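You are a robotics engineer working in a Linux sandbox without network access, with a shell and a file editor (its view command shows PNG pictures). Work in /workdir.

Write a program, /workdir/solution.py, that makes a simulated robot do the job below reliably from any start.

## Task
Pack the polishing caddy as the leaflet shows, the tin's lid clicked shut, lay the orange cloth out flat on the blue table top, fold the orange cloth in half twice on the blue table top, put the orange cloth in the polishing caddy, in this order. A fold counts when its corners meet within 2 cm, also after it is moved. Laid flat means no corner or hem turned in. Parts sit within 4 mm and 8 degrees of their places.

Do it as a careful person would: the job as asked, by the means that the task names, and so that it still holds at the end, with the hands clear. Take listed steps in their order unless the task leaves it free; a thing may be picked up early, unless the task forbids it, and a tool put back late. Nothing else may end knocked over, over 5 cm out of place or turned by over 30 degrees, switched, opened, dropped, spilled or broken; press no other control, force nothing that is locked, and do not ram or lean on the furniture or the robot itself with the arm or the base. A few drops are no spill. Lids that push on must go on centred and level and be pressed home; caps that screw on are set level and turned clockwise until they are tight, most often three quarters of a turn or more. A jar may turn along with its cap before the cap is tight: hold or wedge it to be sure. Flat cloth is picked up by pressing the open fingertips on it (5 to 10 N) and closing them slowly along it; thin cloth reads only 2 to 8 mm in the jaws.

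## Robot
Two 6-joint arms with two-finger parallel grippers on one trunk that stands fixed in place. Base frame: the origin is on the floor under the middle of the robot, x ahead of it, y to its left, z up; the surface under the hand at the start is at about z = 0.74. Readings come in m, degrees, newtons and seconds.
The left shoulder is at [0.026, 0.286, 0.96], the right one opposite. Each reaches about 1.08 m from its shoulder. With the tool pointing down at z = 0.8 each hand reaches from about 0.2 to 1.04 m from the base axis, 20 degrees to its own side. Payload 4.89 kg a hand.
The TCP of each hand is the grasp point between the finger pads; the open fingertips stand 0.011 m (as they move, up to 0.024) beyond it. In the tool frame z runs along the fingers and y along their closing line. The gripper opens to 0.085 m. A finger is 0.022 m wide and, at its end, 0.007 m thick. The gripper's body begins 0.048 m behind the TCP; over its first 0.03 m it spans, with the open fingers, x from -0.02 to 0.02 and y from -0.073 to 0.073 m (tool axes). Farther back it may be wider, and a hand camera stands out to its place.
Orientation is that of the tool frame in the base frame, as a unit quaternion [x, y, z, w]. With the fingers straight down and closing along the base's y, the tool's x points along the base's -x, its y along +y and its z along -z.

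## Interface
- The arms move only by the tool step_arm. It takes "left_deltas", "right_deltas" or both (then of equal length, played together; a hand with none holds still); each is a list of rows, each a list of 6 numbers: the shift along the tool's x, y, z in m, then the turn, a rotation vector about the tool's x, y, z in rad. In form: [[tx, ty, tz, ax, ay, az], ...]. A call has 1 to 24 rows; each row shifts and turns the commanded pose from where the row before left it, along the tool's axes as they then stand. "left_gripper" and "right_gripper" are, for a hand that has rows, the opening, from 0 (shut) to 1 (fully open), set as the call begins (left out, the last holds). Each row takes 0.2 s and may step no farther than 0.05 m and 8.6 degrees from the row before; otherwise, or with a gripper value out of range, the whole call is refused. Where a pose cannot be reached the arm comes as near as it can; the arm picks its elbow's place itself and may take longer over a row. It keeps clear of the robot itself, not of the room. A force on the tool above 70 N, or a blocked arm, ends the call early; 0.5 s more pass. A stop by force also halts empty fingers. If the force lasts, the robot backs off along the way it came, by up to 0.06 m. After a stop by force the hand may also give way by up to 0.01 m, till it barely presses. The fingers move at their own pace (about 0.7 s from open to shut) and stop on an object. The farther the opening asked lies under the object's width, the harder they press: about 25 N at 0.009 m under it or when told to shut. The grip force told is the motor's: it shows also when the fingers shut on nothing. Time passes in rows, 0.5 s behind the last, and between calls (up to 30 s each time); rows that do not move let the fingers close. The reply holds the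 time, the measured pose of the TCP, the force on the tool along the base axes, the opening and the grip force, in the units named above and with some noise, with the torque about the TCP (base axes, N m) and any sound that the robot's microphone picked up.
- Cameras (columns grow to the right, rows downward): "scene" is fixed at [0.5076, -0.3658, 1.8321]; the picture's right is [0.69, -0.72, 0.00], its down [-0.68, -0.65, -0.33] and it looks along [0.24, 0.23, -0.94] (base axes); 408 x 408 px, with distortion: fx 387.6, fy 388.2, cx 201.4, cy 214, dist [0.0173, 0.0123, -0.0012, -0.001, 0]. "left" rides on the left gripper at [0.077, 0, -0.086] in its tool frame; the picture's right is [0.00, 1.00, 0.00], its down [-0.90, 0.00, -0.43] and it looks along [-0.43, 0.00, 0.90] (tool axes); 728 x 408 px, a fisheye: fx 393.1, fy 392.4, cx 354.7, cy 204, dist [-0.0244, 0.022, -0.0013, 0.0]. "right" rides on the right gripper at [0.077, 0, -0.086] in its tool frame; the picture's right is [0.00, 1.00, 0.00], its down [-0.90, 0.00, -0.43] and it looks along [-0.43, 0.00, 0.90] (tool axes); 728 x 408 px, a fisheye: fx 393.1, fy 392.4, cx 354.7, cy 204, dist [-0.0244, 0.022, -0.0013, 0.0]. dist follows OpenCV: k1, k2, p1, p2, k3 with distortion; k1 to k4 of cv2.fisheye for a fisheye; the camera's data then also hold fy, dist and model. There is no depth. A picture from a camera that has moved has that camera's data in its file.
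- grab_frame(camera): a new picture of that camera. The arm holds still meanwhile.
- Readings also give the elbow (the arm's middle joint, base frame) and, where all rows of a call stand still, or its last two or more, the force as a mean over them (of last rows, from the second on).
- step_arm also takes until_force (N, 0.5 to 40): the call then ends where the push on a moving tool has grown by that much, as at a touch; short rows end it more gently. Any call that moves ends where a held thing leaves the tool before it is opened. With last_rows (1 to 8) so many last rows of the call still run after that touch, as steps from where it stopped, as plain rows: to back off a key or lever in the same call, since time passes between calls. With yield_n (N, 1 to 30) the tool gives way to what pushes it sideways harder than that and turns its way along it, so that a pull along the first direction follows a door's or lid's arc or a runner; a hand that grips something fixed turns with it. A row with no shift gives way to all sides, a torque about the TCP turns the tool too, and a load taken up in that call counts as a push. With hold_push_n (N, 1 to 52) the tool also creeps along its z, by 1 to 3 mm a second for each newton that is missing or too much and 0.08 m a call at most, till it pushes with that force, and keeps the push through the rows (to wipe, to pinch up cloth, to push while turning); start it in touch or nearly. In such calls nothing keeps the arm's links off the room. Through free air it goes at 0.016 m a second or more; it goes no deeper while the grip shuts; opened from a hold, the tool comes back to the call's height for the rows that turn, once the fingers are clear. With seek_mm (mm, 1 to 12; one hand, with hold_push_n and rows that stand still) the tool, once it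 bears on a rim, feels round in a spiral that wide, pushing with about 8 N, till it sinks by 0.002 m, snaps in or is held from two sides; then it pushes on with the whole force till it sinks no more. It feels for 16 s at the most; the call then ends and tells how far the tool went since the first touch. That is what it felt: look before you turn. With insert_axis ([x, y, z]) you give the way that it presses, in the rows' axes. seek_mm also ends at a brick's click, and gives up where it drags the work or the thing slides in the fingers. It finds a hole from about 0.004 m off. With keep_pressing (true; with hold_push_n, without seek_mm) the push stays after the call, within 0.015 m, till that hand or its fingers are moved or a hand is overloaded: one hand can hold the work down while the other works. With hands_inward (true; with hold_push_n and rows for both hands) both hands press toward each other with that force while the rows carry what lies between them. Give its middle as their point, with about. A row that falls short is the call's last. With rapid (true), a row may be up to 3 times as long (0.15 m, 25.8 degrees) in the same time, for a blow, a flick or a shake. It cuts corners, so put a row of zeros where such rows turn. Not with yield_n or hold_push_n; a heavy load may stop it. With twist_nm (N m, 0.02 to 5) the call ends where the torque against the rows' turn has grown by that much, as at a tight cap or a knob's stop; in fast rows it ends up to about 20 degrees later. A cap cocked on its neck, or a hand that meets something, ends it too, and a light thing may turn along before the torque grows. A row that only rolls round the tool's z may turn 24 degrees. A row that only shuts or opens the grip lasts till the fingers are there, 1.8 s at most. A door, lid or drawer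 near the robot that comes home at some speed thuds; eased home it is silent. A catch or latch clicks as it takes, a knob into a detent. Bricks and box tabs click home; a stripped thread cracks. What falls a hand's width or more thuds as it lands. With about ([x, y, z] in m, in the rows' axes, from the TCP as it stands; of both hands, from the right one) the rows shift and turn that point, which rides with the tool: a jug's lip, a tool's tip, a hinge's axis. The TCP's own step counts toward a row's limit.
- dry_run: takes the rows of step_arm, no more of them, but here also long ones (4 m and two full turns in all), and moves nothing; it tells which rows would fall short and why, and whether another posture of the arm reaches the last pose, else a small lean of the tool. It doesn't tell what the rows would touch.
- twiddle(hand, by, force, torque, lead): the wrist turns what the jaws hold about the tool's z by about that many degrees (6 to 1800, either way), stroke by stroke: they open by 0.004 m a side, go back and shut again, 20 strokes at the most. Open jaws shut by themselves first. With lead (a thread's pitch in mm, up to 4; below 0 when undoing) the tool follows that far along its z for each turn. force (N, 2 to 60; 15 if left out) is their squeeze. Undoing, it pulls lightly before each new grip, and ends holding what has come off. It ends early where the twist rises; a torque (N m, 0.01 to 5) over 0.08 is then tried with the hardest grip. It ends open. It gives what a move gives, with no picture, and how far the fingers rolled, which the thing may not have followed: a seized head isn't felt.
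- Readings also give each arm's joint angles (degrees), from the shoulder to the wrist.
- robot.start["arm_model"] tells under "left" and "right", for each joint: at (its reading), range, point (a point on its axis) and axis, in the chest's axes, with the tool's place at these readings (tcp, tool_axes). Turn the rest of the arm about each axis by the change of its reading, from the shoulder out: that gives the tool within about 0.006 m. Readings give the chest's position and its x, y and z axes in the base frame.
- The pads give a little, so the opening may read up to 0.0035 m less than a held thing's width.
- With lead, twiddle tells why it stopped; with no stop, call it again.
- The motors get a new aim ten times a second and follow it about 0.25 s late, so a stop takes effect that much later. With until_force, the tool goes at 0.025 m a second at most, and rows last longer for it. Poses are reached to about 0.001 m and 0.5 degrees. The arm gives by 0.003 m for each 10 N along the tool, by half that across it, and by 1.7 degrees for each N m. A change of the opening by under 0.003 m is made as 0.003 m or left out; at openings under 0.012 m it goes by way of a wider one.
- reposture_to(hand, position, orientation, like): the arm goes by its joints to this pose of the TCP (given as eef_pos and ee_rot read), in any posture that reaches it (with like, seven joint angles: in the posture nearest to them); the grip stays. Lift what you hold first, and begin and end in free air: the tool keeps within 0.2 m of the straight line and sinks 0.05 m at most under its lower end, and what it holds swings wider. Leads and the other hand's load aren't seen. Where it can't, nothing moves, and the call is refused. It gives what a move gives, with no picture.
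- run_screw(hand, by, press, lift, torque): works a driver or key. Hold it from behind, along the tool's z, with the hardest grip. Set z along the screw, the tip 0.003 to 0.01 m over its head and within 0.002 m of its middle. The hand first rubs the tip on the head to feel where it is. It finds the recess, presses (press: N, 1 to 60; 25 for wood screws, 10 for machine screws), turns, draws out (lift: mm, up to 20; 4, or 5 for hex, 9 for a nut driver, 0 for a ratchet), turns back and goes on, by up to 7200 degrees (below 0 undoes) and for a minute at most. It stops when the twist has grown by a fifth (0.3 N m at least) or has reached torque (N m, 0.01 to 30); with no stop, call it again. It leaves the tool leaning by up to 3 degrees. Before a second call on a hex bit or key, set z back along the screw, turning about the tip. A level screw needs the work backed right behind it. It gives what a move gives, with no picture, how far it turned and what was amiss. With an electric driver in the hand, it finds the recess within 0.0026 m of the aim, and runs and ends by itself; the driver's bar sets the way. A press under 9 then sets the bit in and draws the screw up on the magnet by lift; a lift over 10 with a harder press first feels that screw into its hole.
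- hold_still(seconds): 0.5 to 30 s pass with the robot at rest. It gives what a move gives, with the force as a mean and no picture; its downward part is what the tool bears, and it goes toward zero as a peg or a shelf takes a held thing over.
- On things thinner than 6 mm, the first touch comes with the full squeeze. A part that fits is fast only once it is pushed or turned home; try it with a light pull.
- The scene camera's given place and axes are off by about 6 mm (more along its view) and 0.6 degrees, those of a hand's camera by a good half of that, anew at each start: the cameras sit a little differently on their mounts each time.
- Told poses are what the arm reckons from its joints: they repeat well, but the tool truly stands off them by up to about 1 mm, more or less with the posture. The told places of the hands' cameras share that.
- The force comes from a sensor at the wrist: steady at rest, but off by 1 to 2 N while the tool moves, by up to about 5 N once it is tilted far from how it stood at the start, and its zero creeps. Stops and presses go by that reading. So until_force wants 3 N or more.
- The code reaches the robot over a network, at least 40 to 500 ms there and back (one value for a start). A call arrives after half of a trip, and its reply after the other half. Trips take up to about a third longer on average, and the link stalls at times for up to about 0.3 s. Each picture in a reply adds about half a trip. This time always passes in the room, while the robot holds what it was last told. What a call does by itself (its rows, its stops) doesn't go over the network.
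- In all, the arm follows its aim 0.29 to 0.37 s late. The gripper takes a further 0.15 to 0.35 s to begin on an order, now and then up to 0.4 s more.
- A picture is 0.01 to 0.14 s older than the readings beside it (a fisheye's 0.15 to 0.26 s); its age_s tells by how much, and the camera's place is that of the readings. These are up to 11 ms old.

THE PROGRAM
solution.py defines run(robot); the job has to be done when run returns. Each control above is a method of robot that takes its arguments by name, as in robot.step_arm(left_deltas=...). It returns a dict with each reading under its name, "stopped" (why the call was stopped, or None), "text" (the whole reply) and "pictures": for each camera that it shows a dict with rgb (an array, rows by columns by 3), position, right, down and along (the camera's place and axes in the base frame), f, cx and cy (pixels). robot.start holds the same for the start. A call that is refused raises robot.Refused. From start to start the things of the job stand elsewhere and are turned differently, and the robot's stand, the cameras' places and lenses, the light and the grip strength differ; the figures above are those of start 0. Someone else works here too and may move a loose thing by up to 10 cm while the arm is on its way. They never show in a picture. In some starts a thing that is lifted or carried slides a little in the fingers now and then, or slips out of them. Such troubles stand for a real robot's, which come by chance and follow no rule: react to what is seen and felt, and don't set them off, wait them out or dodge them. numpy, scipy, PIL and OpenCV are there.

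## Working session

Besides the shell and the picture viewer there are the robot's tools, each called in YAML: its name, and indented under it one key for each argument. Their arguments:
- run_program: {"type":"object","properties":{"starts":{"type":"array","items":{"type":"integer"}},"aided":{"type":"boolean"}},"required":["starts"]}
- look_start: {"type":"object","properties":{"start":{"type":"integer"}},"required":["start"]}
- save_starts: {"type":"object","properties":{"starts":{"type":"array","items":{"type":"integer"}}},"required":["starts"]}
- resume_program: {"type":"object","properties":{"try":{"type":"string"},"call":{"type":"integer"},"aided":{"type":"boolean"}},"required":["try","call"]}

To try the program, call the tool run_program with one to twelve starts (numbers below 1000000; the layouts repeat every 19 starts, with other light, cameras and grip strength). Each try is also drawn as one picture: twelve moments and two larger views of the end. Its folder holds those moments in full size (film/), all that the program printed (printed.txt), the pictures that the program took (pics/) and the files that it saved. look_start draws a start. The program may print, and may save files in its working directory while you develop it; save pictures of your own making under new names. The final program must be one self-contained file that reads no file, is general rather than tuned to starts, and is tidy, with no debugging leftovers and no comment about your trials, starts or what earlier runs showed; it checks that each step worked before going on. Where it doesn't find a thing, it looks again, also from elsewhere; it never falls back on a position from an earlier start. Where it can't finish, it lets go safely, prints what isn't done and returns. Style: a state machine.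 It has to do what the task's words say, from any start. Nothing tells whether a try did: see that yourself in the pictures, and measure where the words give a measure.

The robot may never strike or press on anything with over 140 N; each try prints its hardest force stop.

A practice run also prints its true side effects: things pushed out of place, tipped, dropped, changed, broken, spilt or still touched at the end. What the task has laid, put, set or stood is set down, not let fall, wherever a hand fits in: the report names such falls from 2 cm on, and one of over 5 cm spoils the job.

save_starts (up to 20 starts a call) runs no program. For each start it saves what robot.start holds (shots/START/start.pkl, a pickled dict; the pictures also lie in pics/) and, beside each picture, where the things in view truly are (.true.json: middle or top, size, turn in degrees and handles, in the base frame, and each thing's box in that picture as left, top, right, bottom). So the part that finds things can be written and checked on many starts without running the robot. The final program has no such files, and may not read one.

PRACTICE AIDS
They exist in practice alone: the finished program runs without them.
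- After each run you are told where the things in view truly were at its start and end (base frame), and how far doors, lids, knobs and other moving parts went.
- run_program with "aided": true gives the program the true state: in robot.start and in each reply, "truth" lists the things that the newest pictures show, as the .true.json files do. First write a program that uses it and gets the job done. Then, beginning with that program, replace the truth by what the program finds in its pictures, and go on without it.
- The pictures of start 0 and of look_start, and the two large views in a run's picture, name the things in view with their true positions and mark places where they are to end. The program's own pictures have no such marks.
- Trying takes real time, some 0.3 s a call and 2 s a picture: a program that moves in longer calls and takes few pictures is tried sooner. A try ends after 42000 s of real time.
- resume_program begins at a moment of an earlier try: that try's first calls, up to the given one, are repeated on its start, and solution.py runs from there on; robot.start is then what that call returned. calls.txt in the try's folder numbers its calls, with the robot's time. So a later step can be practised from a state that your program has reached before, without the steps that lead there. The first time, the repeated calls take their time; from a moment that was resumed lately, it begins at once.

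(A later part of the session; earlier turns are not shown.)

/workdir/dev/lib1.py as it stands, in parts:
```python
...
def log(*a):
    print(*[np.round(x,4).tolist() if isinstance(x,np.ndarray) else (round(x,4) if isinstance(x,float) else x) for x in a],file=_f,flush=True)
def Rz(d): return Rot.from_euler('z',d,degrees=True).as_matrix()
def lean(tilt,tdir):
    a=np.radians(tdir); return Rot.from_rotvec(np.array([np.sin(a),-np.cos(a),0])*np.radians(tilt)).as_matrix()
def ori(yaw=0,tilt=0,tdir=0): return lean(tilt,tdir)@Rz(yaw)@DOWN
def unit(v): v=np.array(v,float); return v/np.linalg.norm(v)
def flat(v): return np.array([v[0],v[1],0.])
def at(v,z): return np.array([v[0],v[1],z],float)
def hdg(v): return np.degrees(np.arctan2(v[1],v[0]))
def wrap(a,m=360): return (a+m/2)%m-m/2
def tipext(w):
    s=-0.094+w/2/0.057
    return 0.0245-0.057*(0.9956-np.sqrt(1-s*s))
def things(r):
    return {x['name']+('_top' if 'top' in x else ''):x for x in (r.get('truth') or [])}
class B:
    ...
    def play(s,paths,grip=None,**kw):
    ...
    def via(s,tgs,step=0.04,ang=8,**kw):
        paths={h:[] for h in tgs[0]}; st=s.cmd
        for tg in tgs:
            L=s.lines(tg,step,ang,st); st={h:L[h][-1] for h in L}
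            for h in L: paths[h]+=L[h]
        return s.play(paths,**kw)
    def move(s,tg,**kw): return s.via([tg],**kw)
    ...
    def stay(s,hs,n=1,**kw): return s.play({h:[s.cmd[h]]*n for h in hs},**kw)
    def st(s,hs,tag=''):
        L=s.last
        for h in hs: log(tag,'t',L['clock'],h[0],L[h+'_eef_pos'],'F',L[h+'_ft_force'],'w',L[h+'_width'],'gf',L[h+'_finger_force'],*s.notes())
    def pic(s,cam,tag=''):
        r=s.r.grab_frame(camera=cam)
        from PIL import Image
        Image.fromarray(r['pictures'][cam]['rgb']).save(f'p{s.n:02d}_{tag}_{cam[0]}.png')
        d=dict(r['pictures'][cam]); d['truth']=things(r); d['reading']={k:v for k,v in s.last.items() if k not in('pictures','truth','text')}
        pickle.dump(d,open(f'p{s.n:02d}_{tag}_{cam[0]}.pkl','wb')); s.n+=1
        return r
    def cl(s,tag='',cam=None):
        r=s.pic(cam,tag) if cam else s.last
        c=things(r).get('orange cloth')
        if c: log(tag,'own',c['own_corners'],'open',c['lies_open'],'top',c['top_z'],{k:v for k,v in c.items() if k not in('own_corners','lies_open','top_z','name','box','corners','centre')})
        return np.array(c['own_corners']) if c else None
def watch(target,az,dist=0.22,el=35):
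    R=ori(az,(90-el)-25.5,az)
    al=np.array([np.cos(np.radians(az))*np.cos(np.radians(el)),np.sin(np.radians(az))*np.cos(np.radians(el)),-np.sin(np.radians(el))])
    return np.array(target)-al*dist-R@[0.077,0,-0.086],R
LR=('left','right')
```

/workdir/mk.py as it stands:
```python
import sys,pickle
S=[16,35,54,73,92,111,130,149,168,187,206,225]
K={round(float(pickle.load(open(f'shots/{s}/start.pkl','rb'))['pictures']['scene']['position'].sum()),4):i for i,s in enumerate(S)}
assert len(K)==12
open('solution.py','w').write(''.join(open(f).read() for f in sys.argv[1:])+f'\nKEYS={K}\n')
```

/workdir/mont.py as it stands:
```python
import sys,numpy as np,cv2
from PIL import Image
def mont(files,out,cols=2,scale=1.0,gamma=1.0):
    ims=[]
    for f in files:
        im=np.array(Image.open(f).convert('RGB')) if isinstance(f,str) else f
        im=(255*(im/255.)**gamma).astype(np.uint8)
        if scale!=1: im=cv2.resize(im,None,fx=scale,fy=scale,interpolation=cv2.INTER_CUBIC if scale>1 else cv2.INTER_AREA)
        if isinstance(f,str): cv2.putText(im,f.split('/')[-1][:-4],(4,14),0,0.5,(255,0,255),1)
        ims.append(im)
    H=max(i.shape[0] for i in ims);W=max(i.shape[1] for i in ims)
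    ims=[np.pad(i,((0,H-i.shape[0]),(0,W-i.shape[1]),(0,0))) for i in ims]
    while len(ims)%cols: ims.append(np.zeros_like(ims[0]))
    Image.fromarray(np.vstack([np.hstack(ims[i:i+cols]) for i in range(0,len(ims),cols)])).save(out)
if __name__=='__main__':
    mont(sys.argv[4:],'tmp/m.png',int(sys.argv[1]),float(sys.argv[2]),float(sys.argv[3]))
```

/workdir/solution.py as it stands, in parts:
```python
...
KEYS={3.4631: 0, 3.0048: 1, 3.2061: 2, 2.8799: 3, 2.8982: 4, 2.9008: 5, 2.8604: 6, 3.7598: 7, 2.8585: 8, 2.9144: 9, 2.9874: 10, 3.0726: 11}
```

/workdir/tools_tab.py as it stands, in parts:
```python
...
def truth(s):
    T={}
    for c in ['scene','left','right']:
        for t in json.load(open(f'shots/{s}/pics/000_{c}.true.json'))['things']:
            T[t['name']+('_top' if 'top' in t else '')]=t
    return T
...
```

```bash
cd /workdir
python3 - <<'E'
from mont import *
import glob
ims=[]
for s in (16,111,225):
    d=f'runs/006_start{s}/'
    for t in ('laid_l','flat_l','over_l','fold_l'): ims.append(np.array(Image.open(glob.glob(d+f'p*{t}.png')[0]).convert('RGB'))[:,40:660])
mont(ims,'tmp/m.png',4,0.8)
E
grep -E '^(laid|press|close|shut|over)' runs/006_start111/log.txt | cut -c1-160 | head -40
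```

```text
press t 5.9 r [0.5355, 0.1219, 0.7638] F [-0.1, 0.2, 2.2] w 0.0404 gf 0.8
press t 5.9 l [0.8131, 0.1398, 0.7646] F [-0.8, 0.5, 4.3] w 0.0396 gf 0.6
close t 7.5 r [0.5358, 0.1217, 0.7646] F [0.5, -0.7, 2.7] w 0.0308 gf 0.4
close t 7.5 l [0.8135, 0.1394, 0.7656] F [-0.3, -0.9, 4.4] w 0.03 gf 1.3
close t 9.1 r [0.5353, 0.1222, 0.7656] F [0.1, -0.4, 2.9] w 0.0192 gf 0.4
close t 9.1 l [0.8135, 0.1396, 0.7662] F [0.3, -0.8, 3.9] w 0.0204 gf 0.8
close t 10.4 r [0.5353, 0.1221, 0.7658] F [0.3, -0.5, 3.1] w 0.0112 gf 0.6
close t 10.4 l [0.8137, 0.1391, 0.7664] F [-0.2, -0.7, 2.8] w 0.0104 gf 0.0
close t 16.2 r [0.5352, 0.1221, 0.7656] F [0.3, 0.0, 2.5] w 0.0029 gf 6.7
close t 16.2 l [0.8137, 0.1394, 0.7663] F [0.2, -0.9, 4.1] w 0.0029 gf 5.7
shut t 17.4 r [0.5352, 0.1221, 0.7656] F [0.1, 0.1, 2.6] w 0.0029 gf 7.1
shut t 17.4 l [0.8137, 0.1394, 0.7663] F [-0.3, -0.7, 4.1] w 0.0029 gf 5.9
shut own [[0.522, 0.121, 0.741], [0.543, -0.159, 0.746], [0.642, 0.124, 0.742], [0.828, 0.141, 0.741]] open 0.61 top 0.765 {}
laid t 29.3 l [0.52, 0.1578, 0.7707] F [0.2, 0.4, 0.4] w 0.0029 gf 6.4
laid t 29.3 r [0.519, -0.1192, 0.7712] F [0.1, 0.0, 0.5] w 0.0029 gf 7.0
laid own [[0.519, -0.136, 0.746], [0.776, -0.138, 0.741], [0.775, 0.176, 0.741], [0.519, 0.171, 0.746]] open 0.85 top 0.77 {}
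press t 41.0 r [0.7633, -0.1234, 0.7638] F [-0.2, -0.4, 3.4] w 0.04 gf 0.2
press t 41.0 l [0.7631, 0.1603, 0.7648] F [0.3, -0.3, 3.4] w 0.04 gf 0.4
close t 42.6 r [0.7629, -0.1231, 0.7647] F [-1.2, -0.3, 4.6] w 0.0304 gf 0.7
close t 42.6 l [0.7628, 0.1601, 0.7656] F [-1.4, -0.1, 5.2] w 0.0304 gf 1.0
close t 48.4 r [0.7627, -0.1231, 0.7653] F [-0.9, -0.2, 4.0] w 0.0204 gf 0.6
close t 48.4 l [0.7629, 0.1603, 0.7663] F [-0.3, 0.2, 5.2] w 0.0179 gf 0.8
close t 49.7 r [0.7635, -0.1234, 0.7659] F [-0.1, -0.3, 2.9] w 0.0104 gf 0.4
close t 49.7 l [0.7627, 0.1602, 0.7664] F [-0.9, -0.1, 3.8] w 0.012 gf 0.9
close t 55.5 r [0.7635, -0.1233, 0.7656] F [-0.7, 0.1, 4.4] w 0.0029 gf 5.6
close t 55.5 l [0.7626, 0.1602, 0.7663] F [-0.8, -0.4, 5.0] w 0.0032 gf 2.7
shut t 56.6 r [0.7635, -0.1233, 0.7656] F [-0.5, -0.1, 4.3] w 0.0029 gf 5.8
shut t 56.6 l [0.7626, 0.1602, 0.7663] F [-0.8, -0.3, 5.5] w 0.0032 gf 2.8
shut2 own [[0.496, -0.14, 0.741], [0.764, -0.137, 0.741], [0.763, 0.176, 0.741], [0.5, 0.171, 0.741]] open 0.9 top 0.763 {}
over t 60.6 l [0.4853, 0.1544, 0.7703] F [0.6, 0.6, 1.2] w 0.0023 gf 30.3
over t 60.6 r [0.4826, -0.1245, 0.7713] F [1.4, -1.9, -0.4] w 0.0029 gf 5.0
over own [[0.494, -0.14, 0.741], [0.498, -0.138, 0.754], [0.501, 0.17, 0.751], [0.491, 0.169, 0.741]] open 0.47 top 0.764 {}
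```

View /workdir/tmp/m.png

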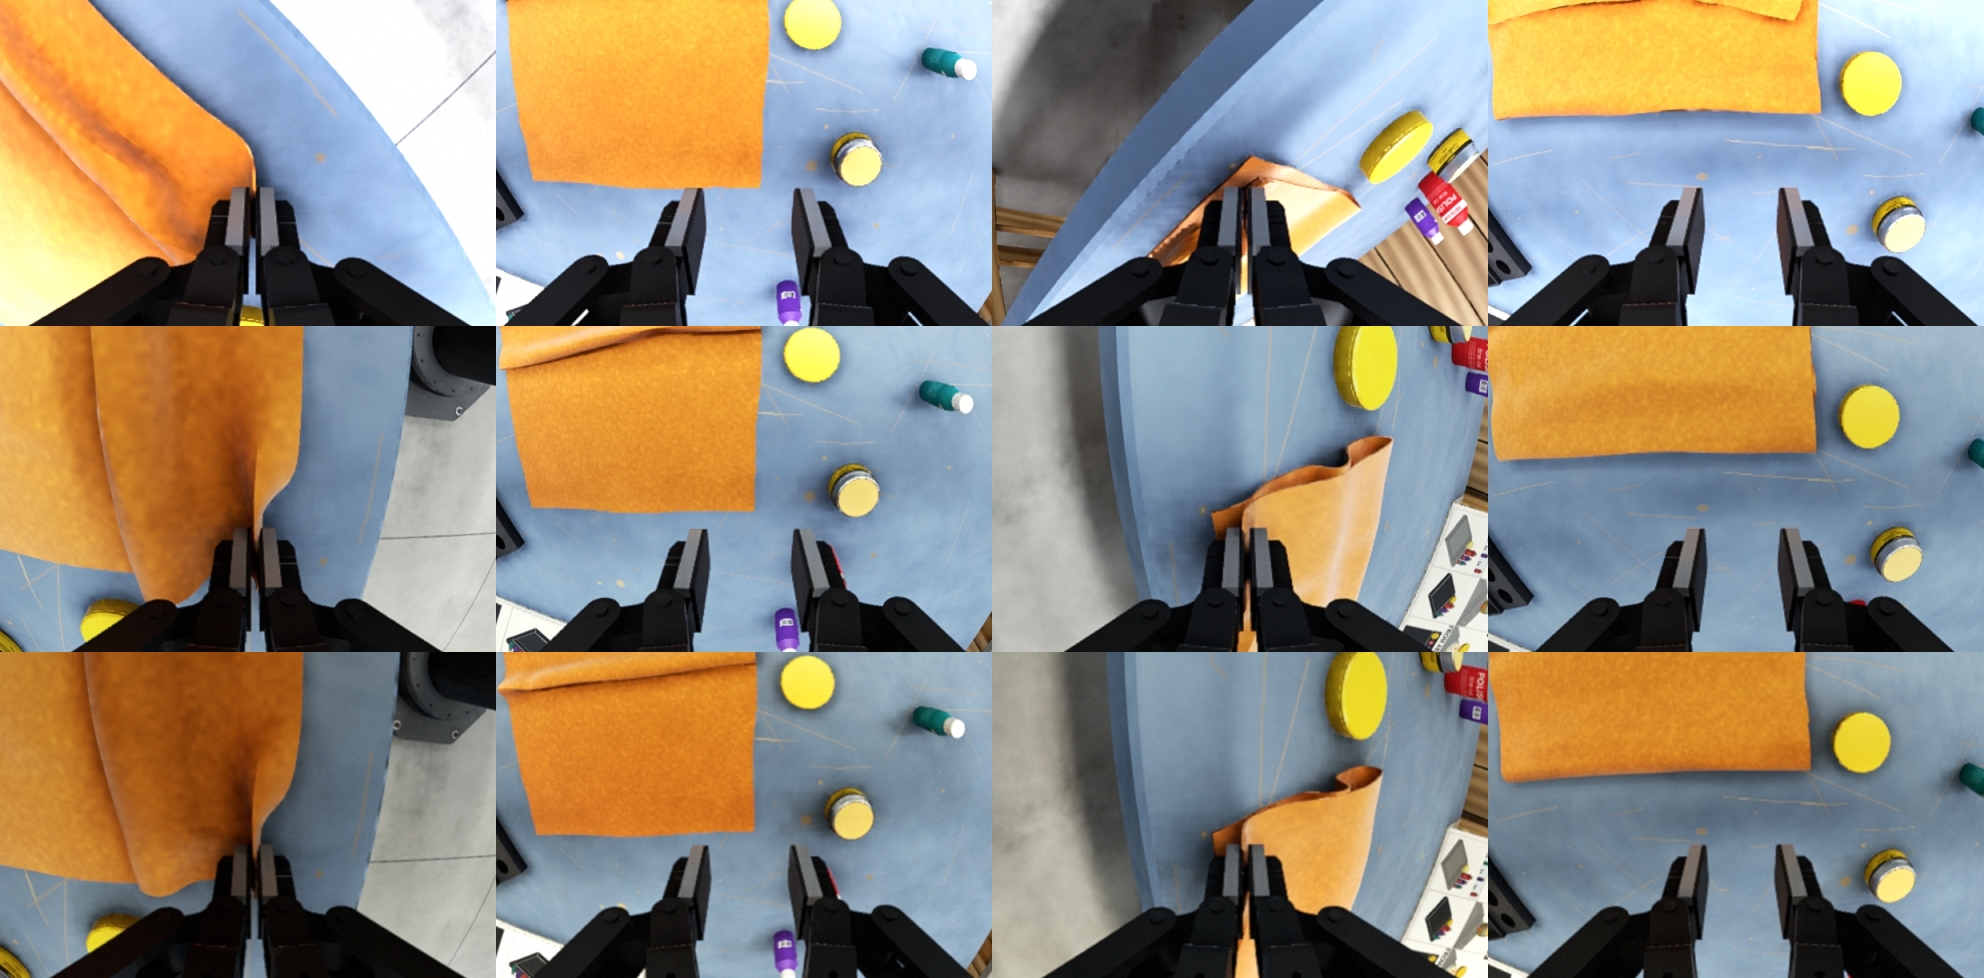

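```bash
cd /workdir; ls runs/006_start111/film | tr '\n' ' '; python3 - <<'E'
from mont import *
import glob
ims=[]
for s in (111,225):
    d=f'runs/006_start{s}/'
    f=sorted(glob.glob(d+'film/*'))
    ims.append(np.array(Image.open(glob.glob(d+'p*hang_s.png')[0]).convert('RGB')))
    ims.append(np.array(Image.open(f[-1]).convert('RGB')))
    ims.append(np.array(Image.open(glob.glob(d+'p*lift_r.png')[0]).convert('RGB'))[:,160:568])
ims.append(np.array(Image.open('runs/003_start0/pics/029_left.png').convert('RGB'))[:204,:300].repeat(2,0).repeat(2,1)[:,150:558])
mont(ims,'tmp/m.png',4,1.1)
E
```

```text
00_0s.png 01_6s.png 02_16s.png 03_25s.png 04_25s.png 05_31s.png 06_40s.png 07_48s.png 08_55s.png 09_61s.png 10_67s.png 11_68s.png 
```

View /workdir/tmp/m.png

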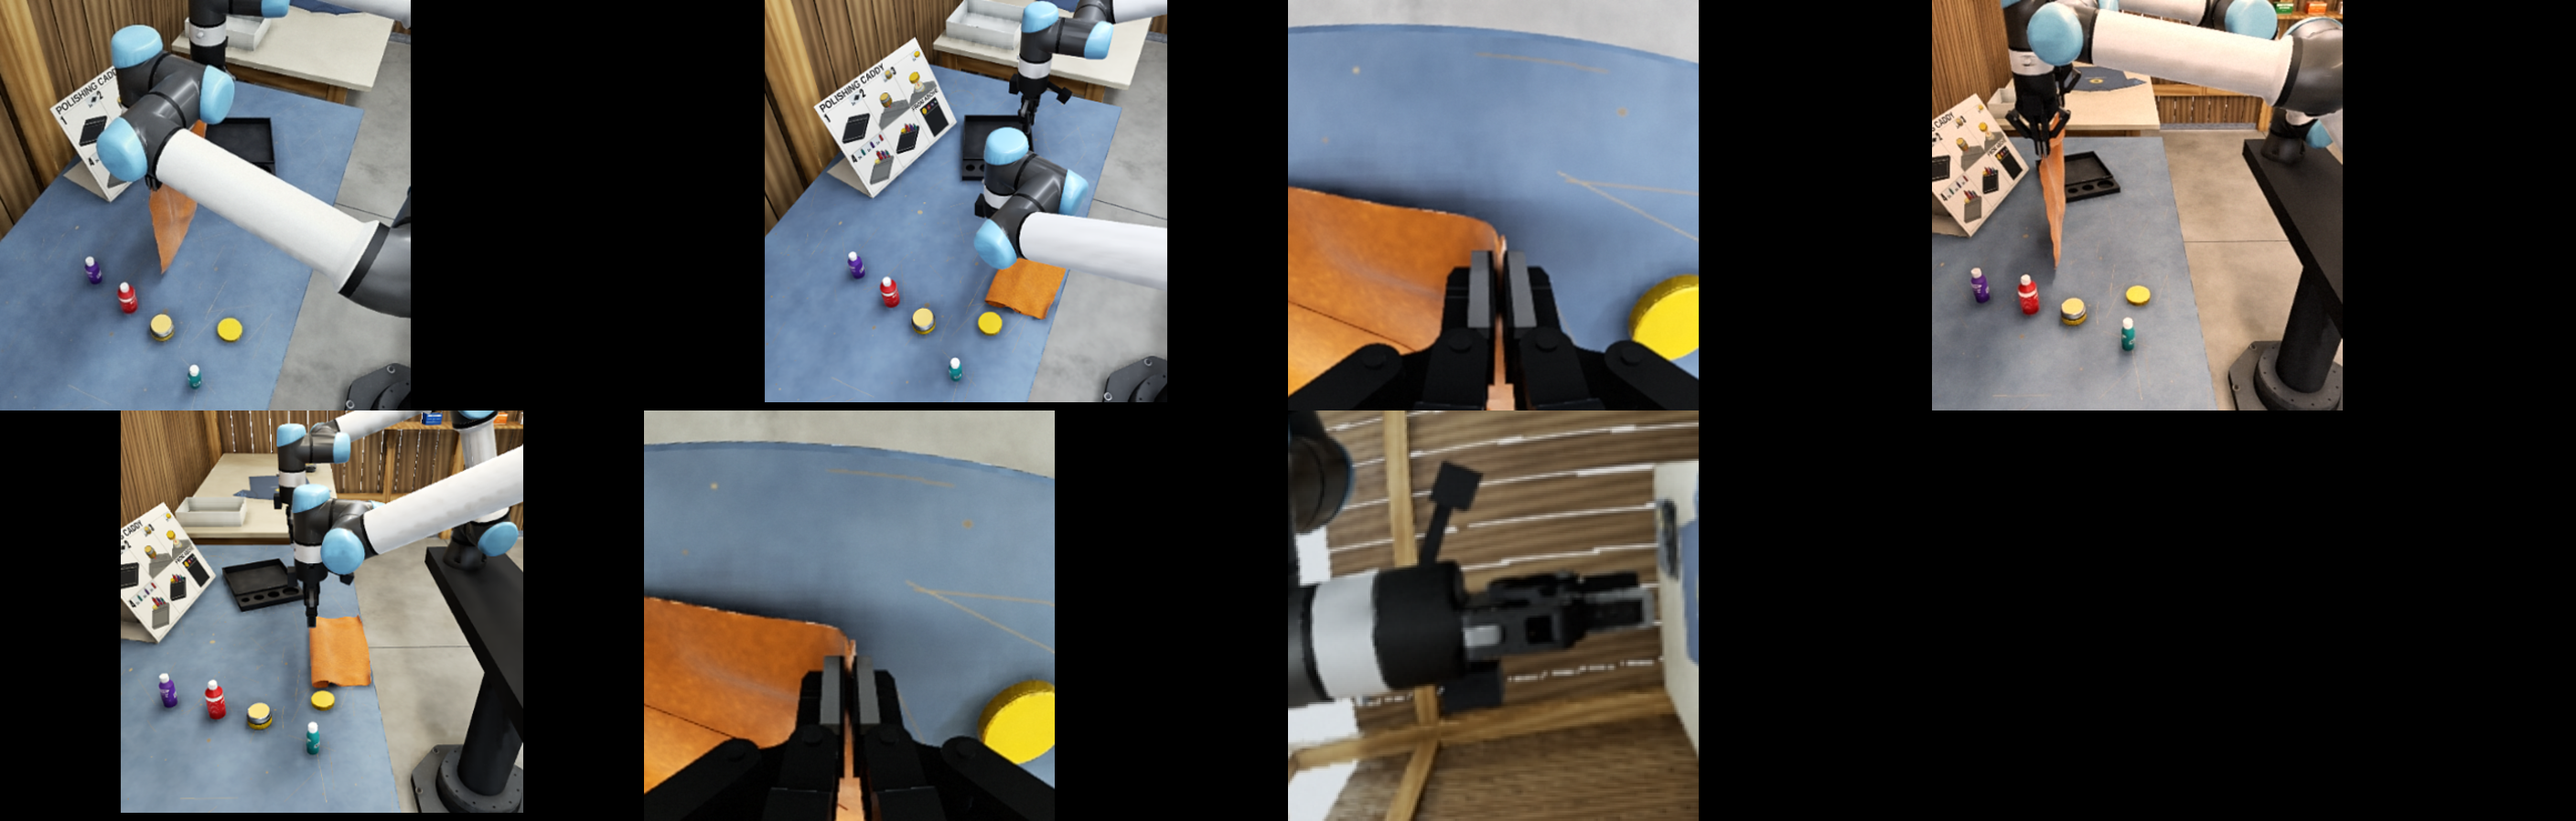

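```bash
cd /workdir; cat > dev/e4.py <<'E'
def yaw_for(cd,near): return near+wrap(hdg(cd)-90-near,180)
def pinch(b,sites,w,d,layers,force=6,steps=(0,)):
    """sites: h->(edge point, inward normal, yaw hint)"""
    hs=list(sites); roll=np.degrees((layers-0.5)*0.0013/(w+0.007)); P={}
    for h,(p,n,near) in sites.items():
        R=ori(yaw_for(n,near),roll,hdg(n)); tip=at(p+n*(d-w/2),TAB+layers*0.0007)
        P[h]=(tip-R[:,2]*tipext(w),R)
    b.via([{h:(p+Z*0.09,R) for h,(p,R) in P.items()},{h:(p+Z*0.006,R) for h,(p,R) in P.items()}],grip=w)
    b.stay(hs,4,hold_push_n=force); b.st(hs,'press')
    prev=w
    for g in steps:
        b.play({h:[(b.cmd[h][0]+Z*(tipext(g)-tipext(prev))/2,b.cmd[h][1])] for h in hs},grip=g); prev=g
    b.stay(hs,2); b.st(hs,'shut')
    return {h:(at(b.cmd[h][0]+b.cmd[h][1][:,2]*0.0245,TAB+0.002),ori(yaw_for(sites[h][1],sites[h][2]))) for h in hs}
def tcp(tip,R): return (tip-R[:,2]*0.0245,R)
def release(b,hs,back,w=0.03):
    P={}
    for h in hs:
        p,R=b.cmd[h]; y=R[:,1]*np.sign(R[:,1]@back)
        P[h]=[(p+y*w/2*(k+1)/3,R) for k in range(3)]+[(p+y*w/2,R)]*2
    b.play(P,grip=w)
    b.via([{h:(b.cmd[h][0]-back*0.03+Z*0.02,None) for h in hs},{h:(b.cmd[h][0]-back*0.04+Z*0.08,None) for h in hs}],step=0.015)
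def fold(b,G,ends,tilt,top,hend,turn=0):
    way=[]
    for t in np.linspace(0,1,21)[1:]:
        W={}
        for h,(tip0,R0) in G.items():
            tip1=ends[h]; n=unit(flat(tip1-tip0))
            tip=tip0+(at(tip1,TAB+hend)-tip0)*t+Z*top*np.sin(np.pi*t**0.85)
            W[h]=tcp(tip,lean(tilt*np.clip(t*1.6-0.4,0,1),hdg(-n))@Rz(turn*t)@R0)
        way.append(W)
    b.via(way,step=0.03)
def look(b,c,tag):
    b.move({'left':([c[0]-0.02,c[1]+0.03,0.93],ori(0)),'right':watch([c[0],c[1],0.75],70,0.36,25)},grip=0.085)
    b.pic('right',tag); return b.cl(tag,'left')
VAR=[(t,s,c) for t in(0,30,55) for s in(0.045,0.07) for c in('open','spine')]
def run(robot):
    b=B(robot); k=KEYS[round(float(robot.start['pictures']['scene']['position'].sum()),4)]
    tilt,s2,carry=VAR[k]; log(k,VAR[k])
    T=things(robot.start); C=np.array(T['orange cloth']['own_corners'])
    front=T['blue table top_top']['top'][0]-0.39
    A,D=C[0],C[3]; u=unit(flat(D-A)); v=unit(flat(C[1]-A)); d=0.032
    G=pinch(b,{'right':(A+u*0.015,v,0),'left':(D-u*0.015,v,-180)},0.04,d,1)
    mid=(G['left'][0]+G['right'][0])/2; turn=90-hdg(u); y0=0.01; L=0.308-d
    def pose(c,a,tl=0): return {h:tcp(c+Rz(a)@flat(G[h][0]-mid),lean(tl,0)@Rz(a)@G[h][1]) for h in LR}
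    xe=front+0.04+d; hang=np.array([xe+L+0.03,y0,TAB+L+0.03]); c1=at(mid+v*0.08,TAB+0.30)
    b.via([pose(mid+Z*0.04,0),pose(c1,0)]+[pose(c1+(hang-c1)*t,turn*t,28*t) for t in np.linspace(0,1,13)[1:]],step=0.03); b.st(LR,'hang')
    b.via([pose(np.array([xe+0.03*h/L+h*h/L,y0,TAB+0.008+h]),turn,28) for h in np.linspace(L,0,18)],step=0.035); b.st(LR,'laid'); b.cl('laid')
    release(b,LR,np.array([1.,0,0]))
    C=look(b,[front+0.2,y0],'flat')
    if np.linalg.norm(C[1]-C[2])<0.27 or np.linalg.norm(C[0]-C[2])<0.39: return
    e=unit(flat(C[2]-C[1])); n=unit(flat(C[0]-C[1]+C[3]-C[2]))
    b.move({'right':([front+0.25,y0-0.2,0.9],ori(-90)),'left':([front+0.25,y0+0.15,0.9],ori(-90))})
    G=pinch(b,{'right':(C[1]+e*0.015,n,-90),'left':(C[2]-e*0.015,n,-90)},0.04,d,1); C=b.cl('shut1')
    fold(b,G,{'right':C[0]+e*0.015-n*(d-0.004),'left':C[3]-e*0.015-n*(d-0.004)},tilt,0.10,0.012); b.st(LR,'over1'); b.cl('over1')
    release(b,LR,-n)
    C=look(b,[front+0.11,y0],'fold1'); log('gap1',C[1]-C[0],C[2]-C[3])
    if max(np.linalg.norm(C[0]-C[1]),np.linalg.norm(C[2]-C[3]))>0.05: return
    e=unit(flat(C[3]-C[0])); far=np.cross(e,Z); d=0.036
    b.move({'right':watch([front+0.11,y0,0.76],40,0.42,20),'left':([front+0.15,y0,0.95],ori(0))})
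    out=lambda P,v: max(P,key=lambda p:p@v)
    p=C[0]+far*s2; p=p+e*((out(C[:2],-e)-p)@e)
    G=pinch(b,{'left':(p,e,0)},0.045,d,2); C=b.cl('shut2','left')
    q=C[3]+far*s2; q=q+e*((out(C[2:],e)-q)@e)
    fold(b,G,{'left':q-e*(d-0.004)},tilt,0.10,0.016); b.st(['left'],'over2'); b.cl('over2','right')
    release(b,['left'],-e)
    C=look(b,[front+0.11,y0+0.07],'fold2'); log('gap2',C[1]-C[0],C[2]-C[3],C[0]-C[3],C[1]-C[2])
    b.move({'right':([front+0.15,y0-0.05,0.93],ori(0)),'left':watch([front+0.11,y0+0.07,0.78],-50,0.42,25)})
    q=C.mean(0)+far*0.06; q=q+e*((out(C,e)-q)@e)
    if carry=='open': d=0.046; n=-e; G=pinch(b,{'right':(q,n,0)},0.055,d,4)
    else: d=0.05; n=e; G=pinch(b,{'right':(q-e*0.14+far*0.015,n,0)},0.06,d,4)
    b.cl('shut3','left'); tip,R=G['right']
    b.via([{'right':tcp(tip+Z*0.04,R)},{'right':tcp(tip+n*0.06+Z*0.20,R)}],step=0.02); b.st(['right'],'up3'); b.cl('up3','left')
    tr=T['polishing caddy_top']; c=np.array(tr['top']); m=Rz(tr['yaw'])@[1,0,0]; L=0.145-d
    a=wrap(hdg(m)-hdg(n))
    if abs(a)>120: m=-m; a=wrap(a+180)
    R=Rz(a)@R; end=c-m*(0.072-d)
    b.move({'right':tcp(end+m*(L+0.03)+Z*0.20,R)},step=0.025)
    b.via([{'right':tcp(end+m*(0.03*h/L+h*h/L)+Z*(0.012+h),lean(20*(1-h/L),hdg(m))@R)} for h in np.linspace(L,0,12)],step=0.02); b.st(['right'],'in'); b.cl('in')
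    release(b,['right'],m)
    b.move({'right':([c[0]-0.03,c[1],0.9],ori(0))},grip=0.085)
    C=b.cl('end','right'); log('gap3',C[1]-C[0],C[2]-C[3],C[0]-C[3],C[1]-C[2])
E
python3 mk.py dev/lib1.py dev/e4.py; cat > show.sh <<'E'
#!/bin/bash
# show.sh RUNNO regex
for d in $(ls -d runs/$1_start* | sort -t t -k3 -n); do echo "## $d $(head -1 $d/log.txt)"; grep -E "$2" $d/log.txt | cut -c1-${3:-200}; done
E
chmod +x show.sh
```

```text
(no output)
```

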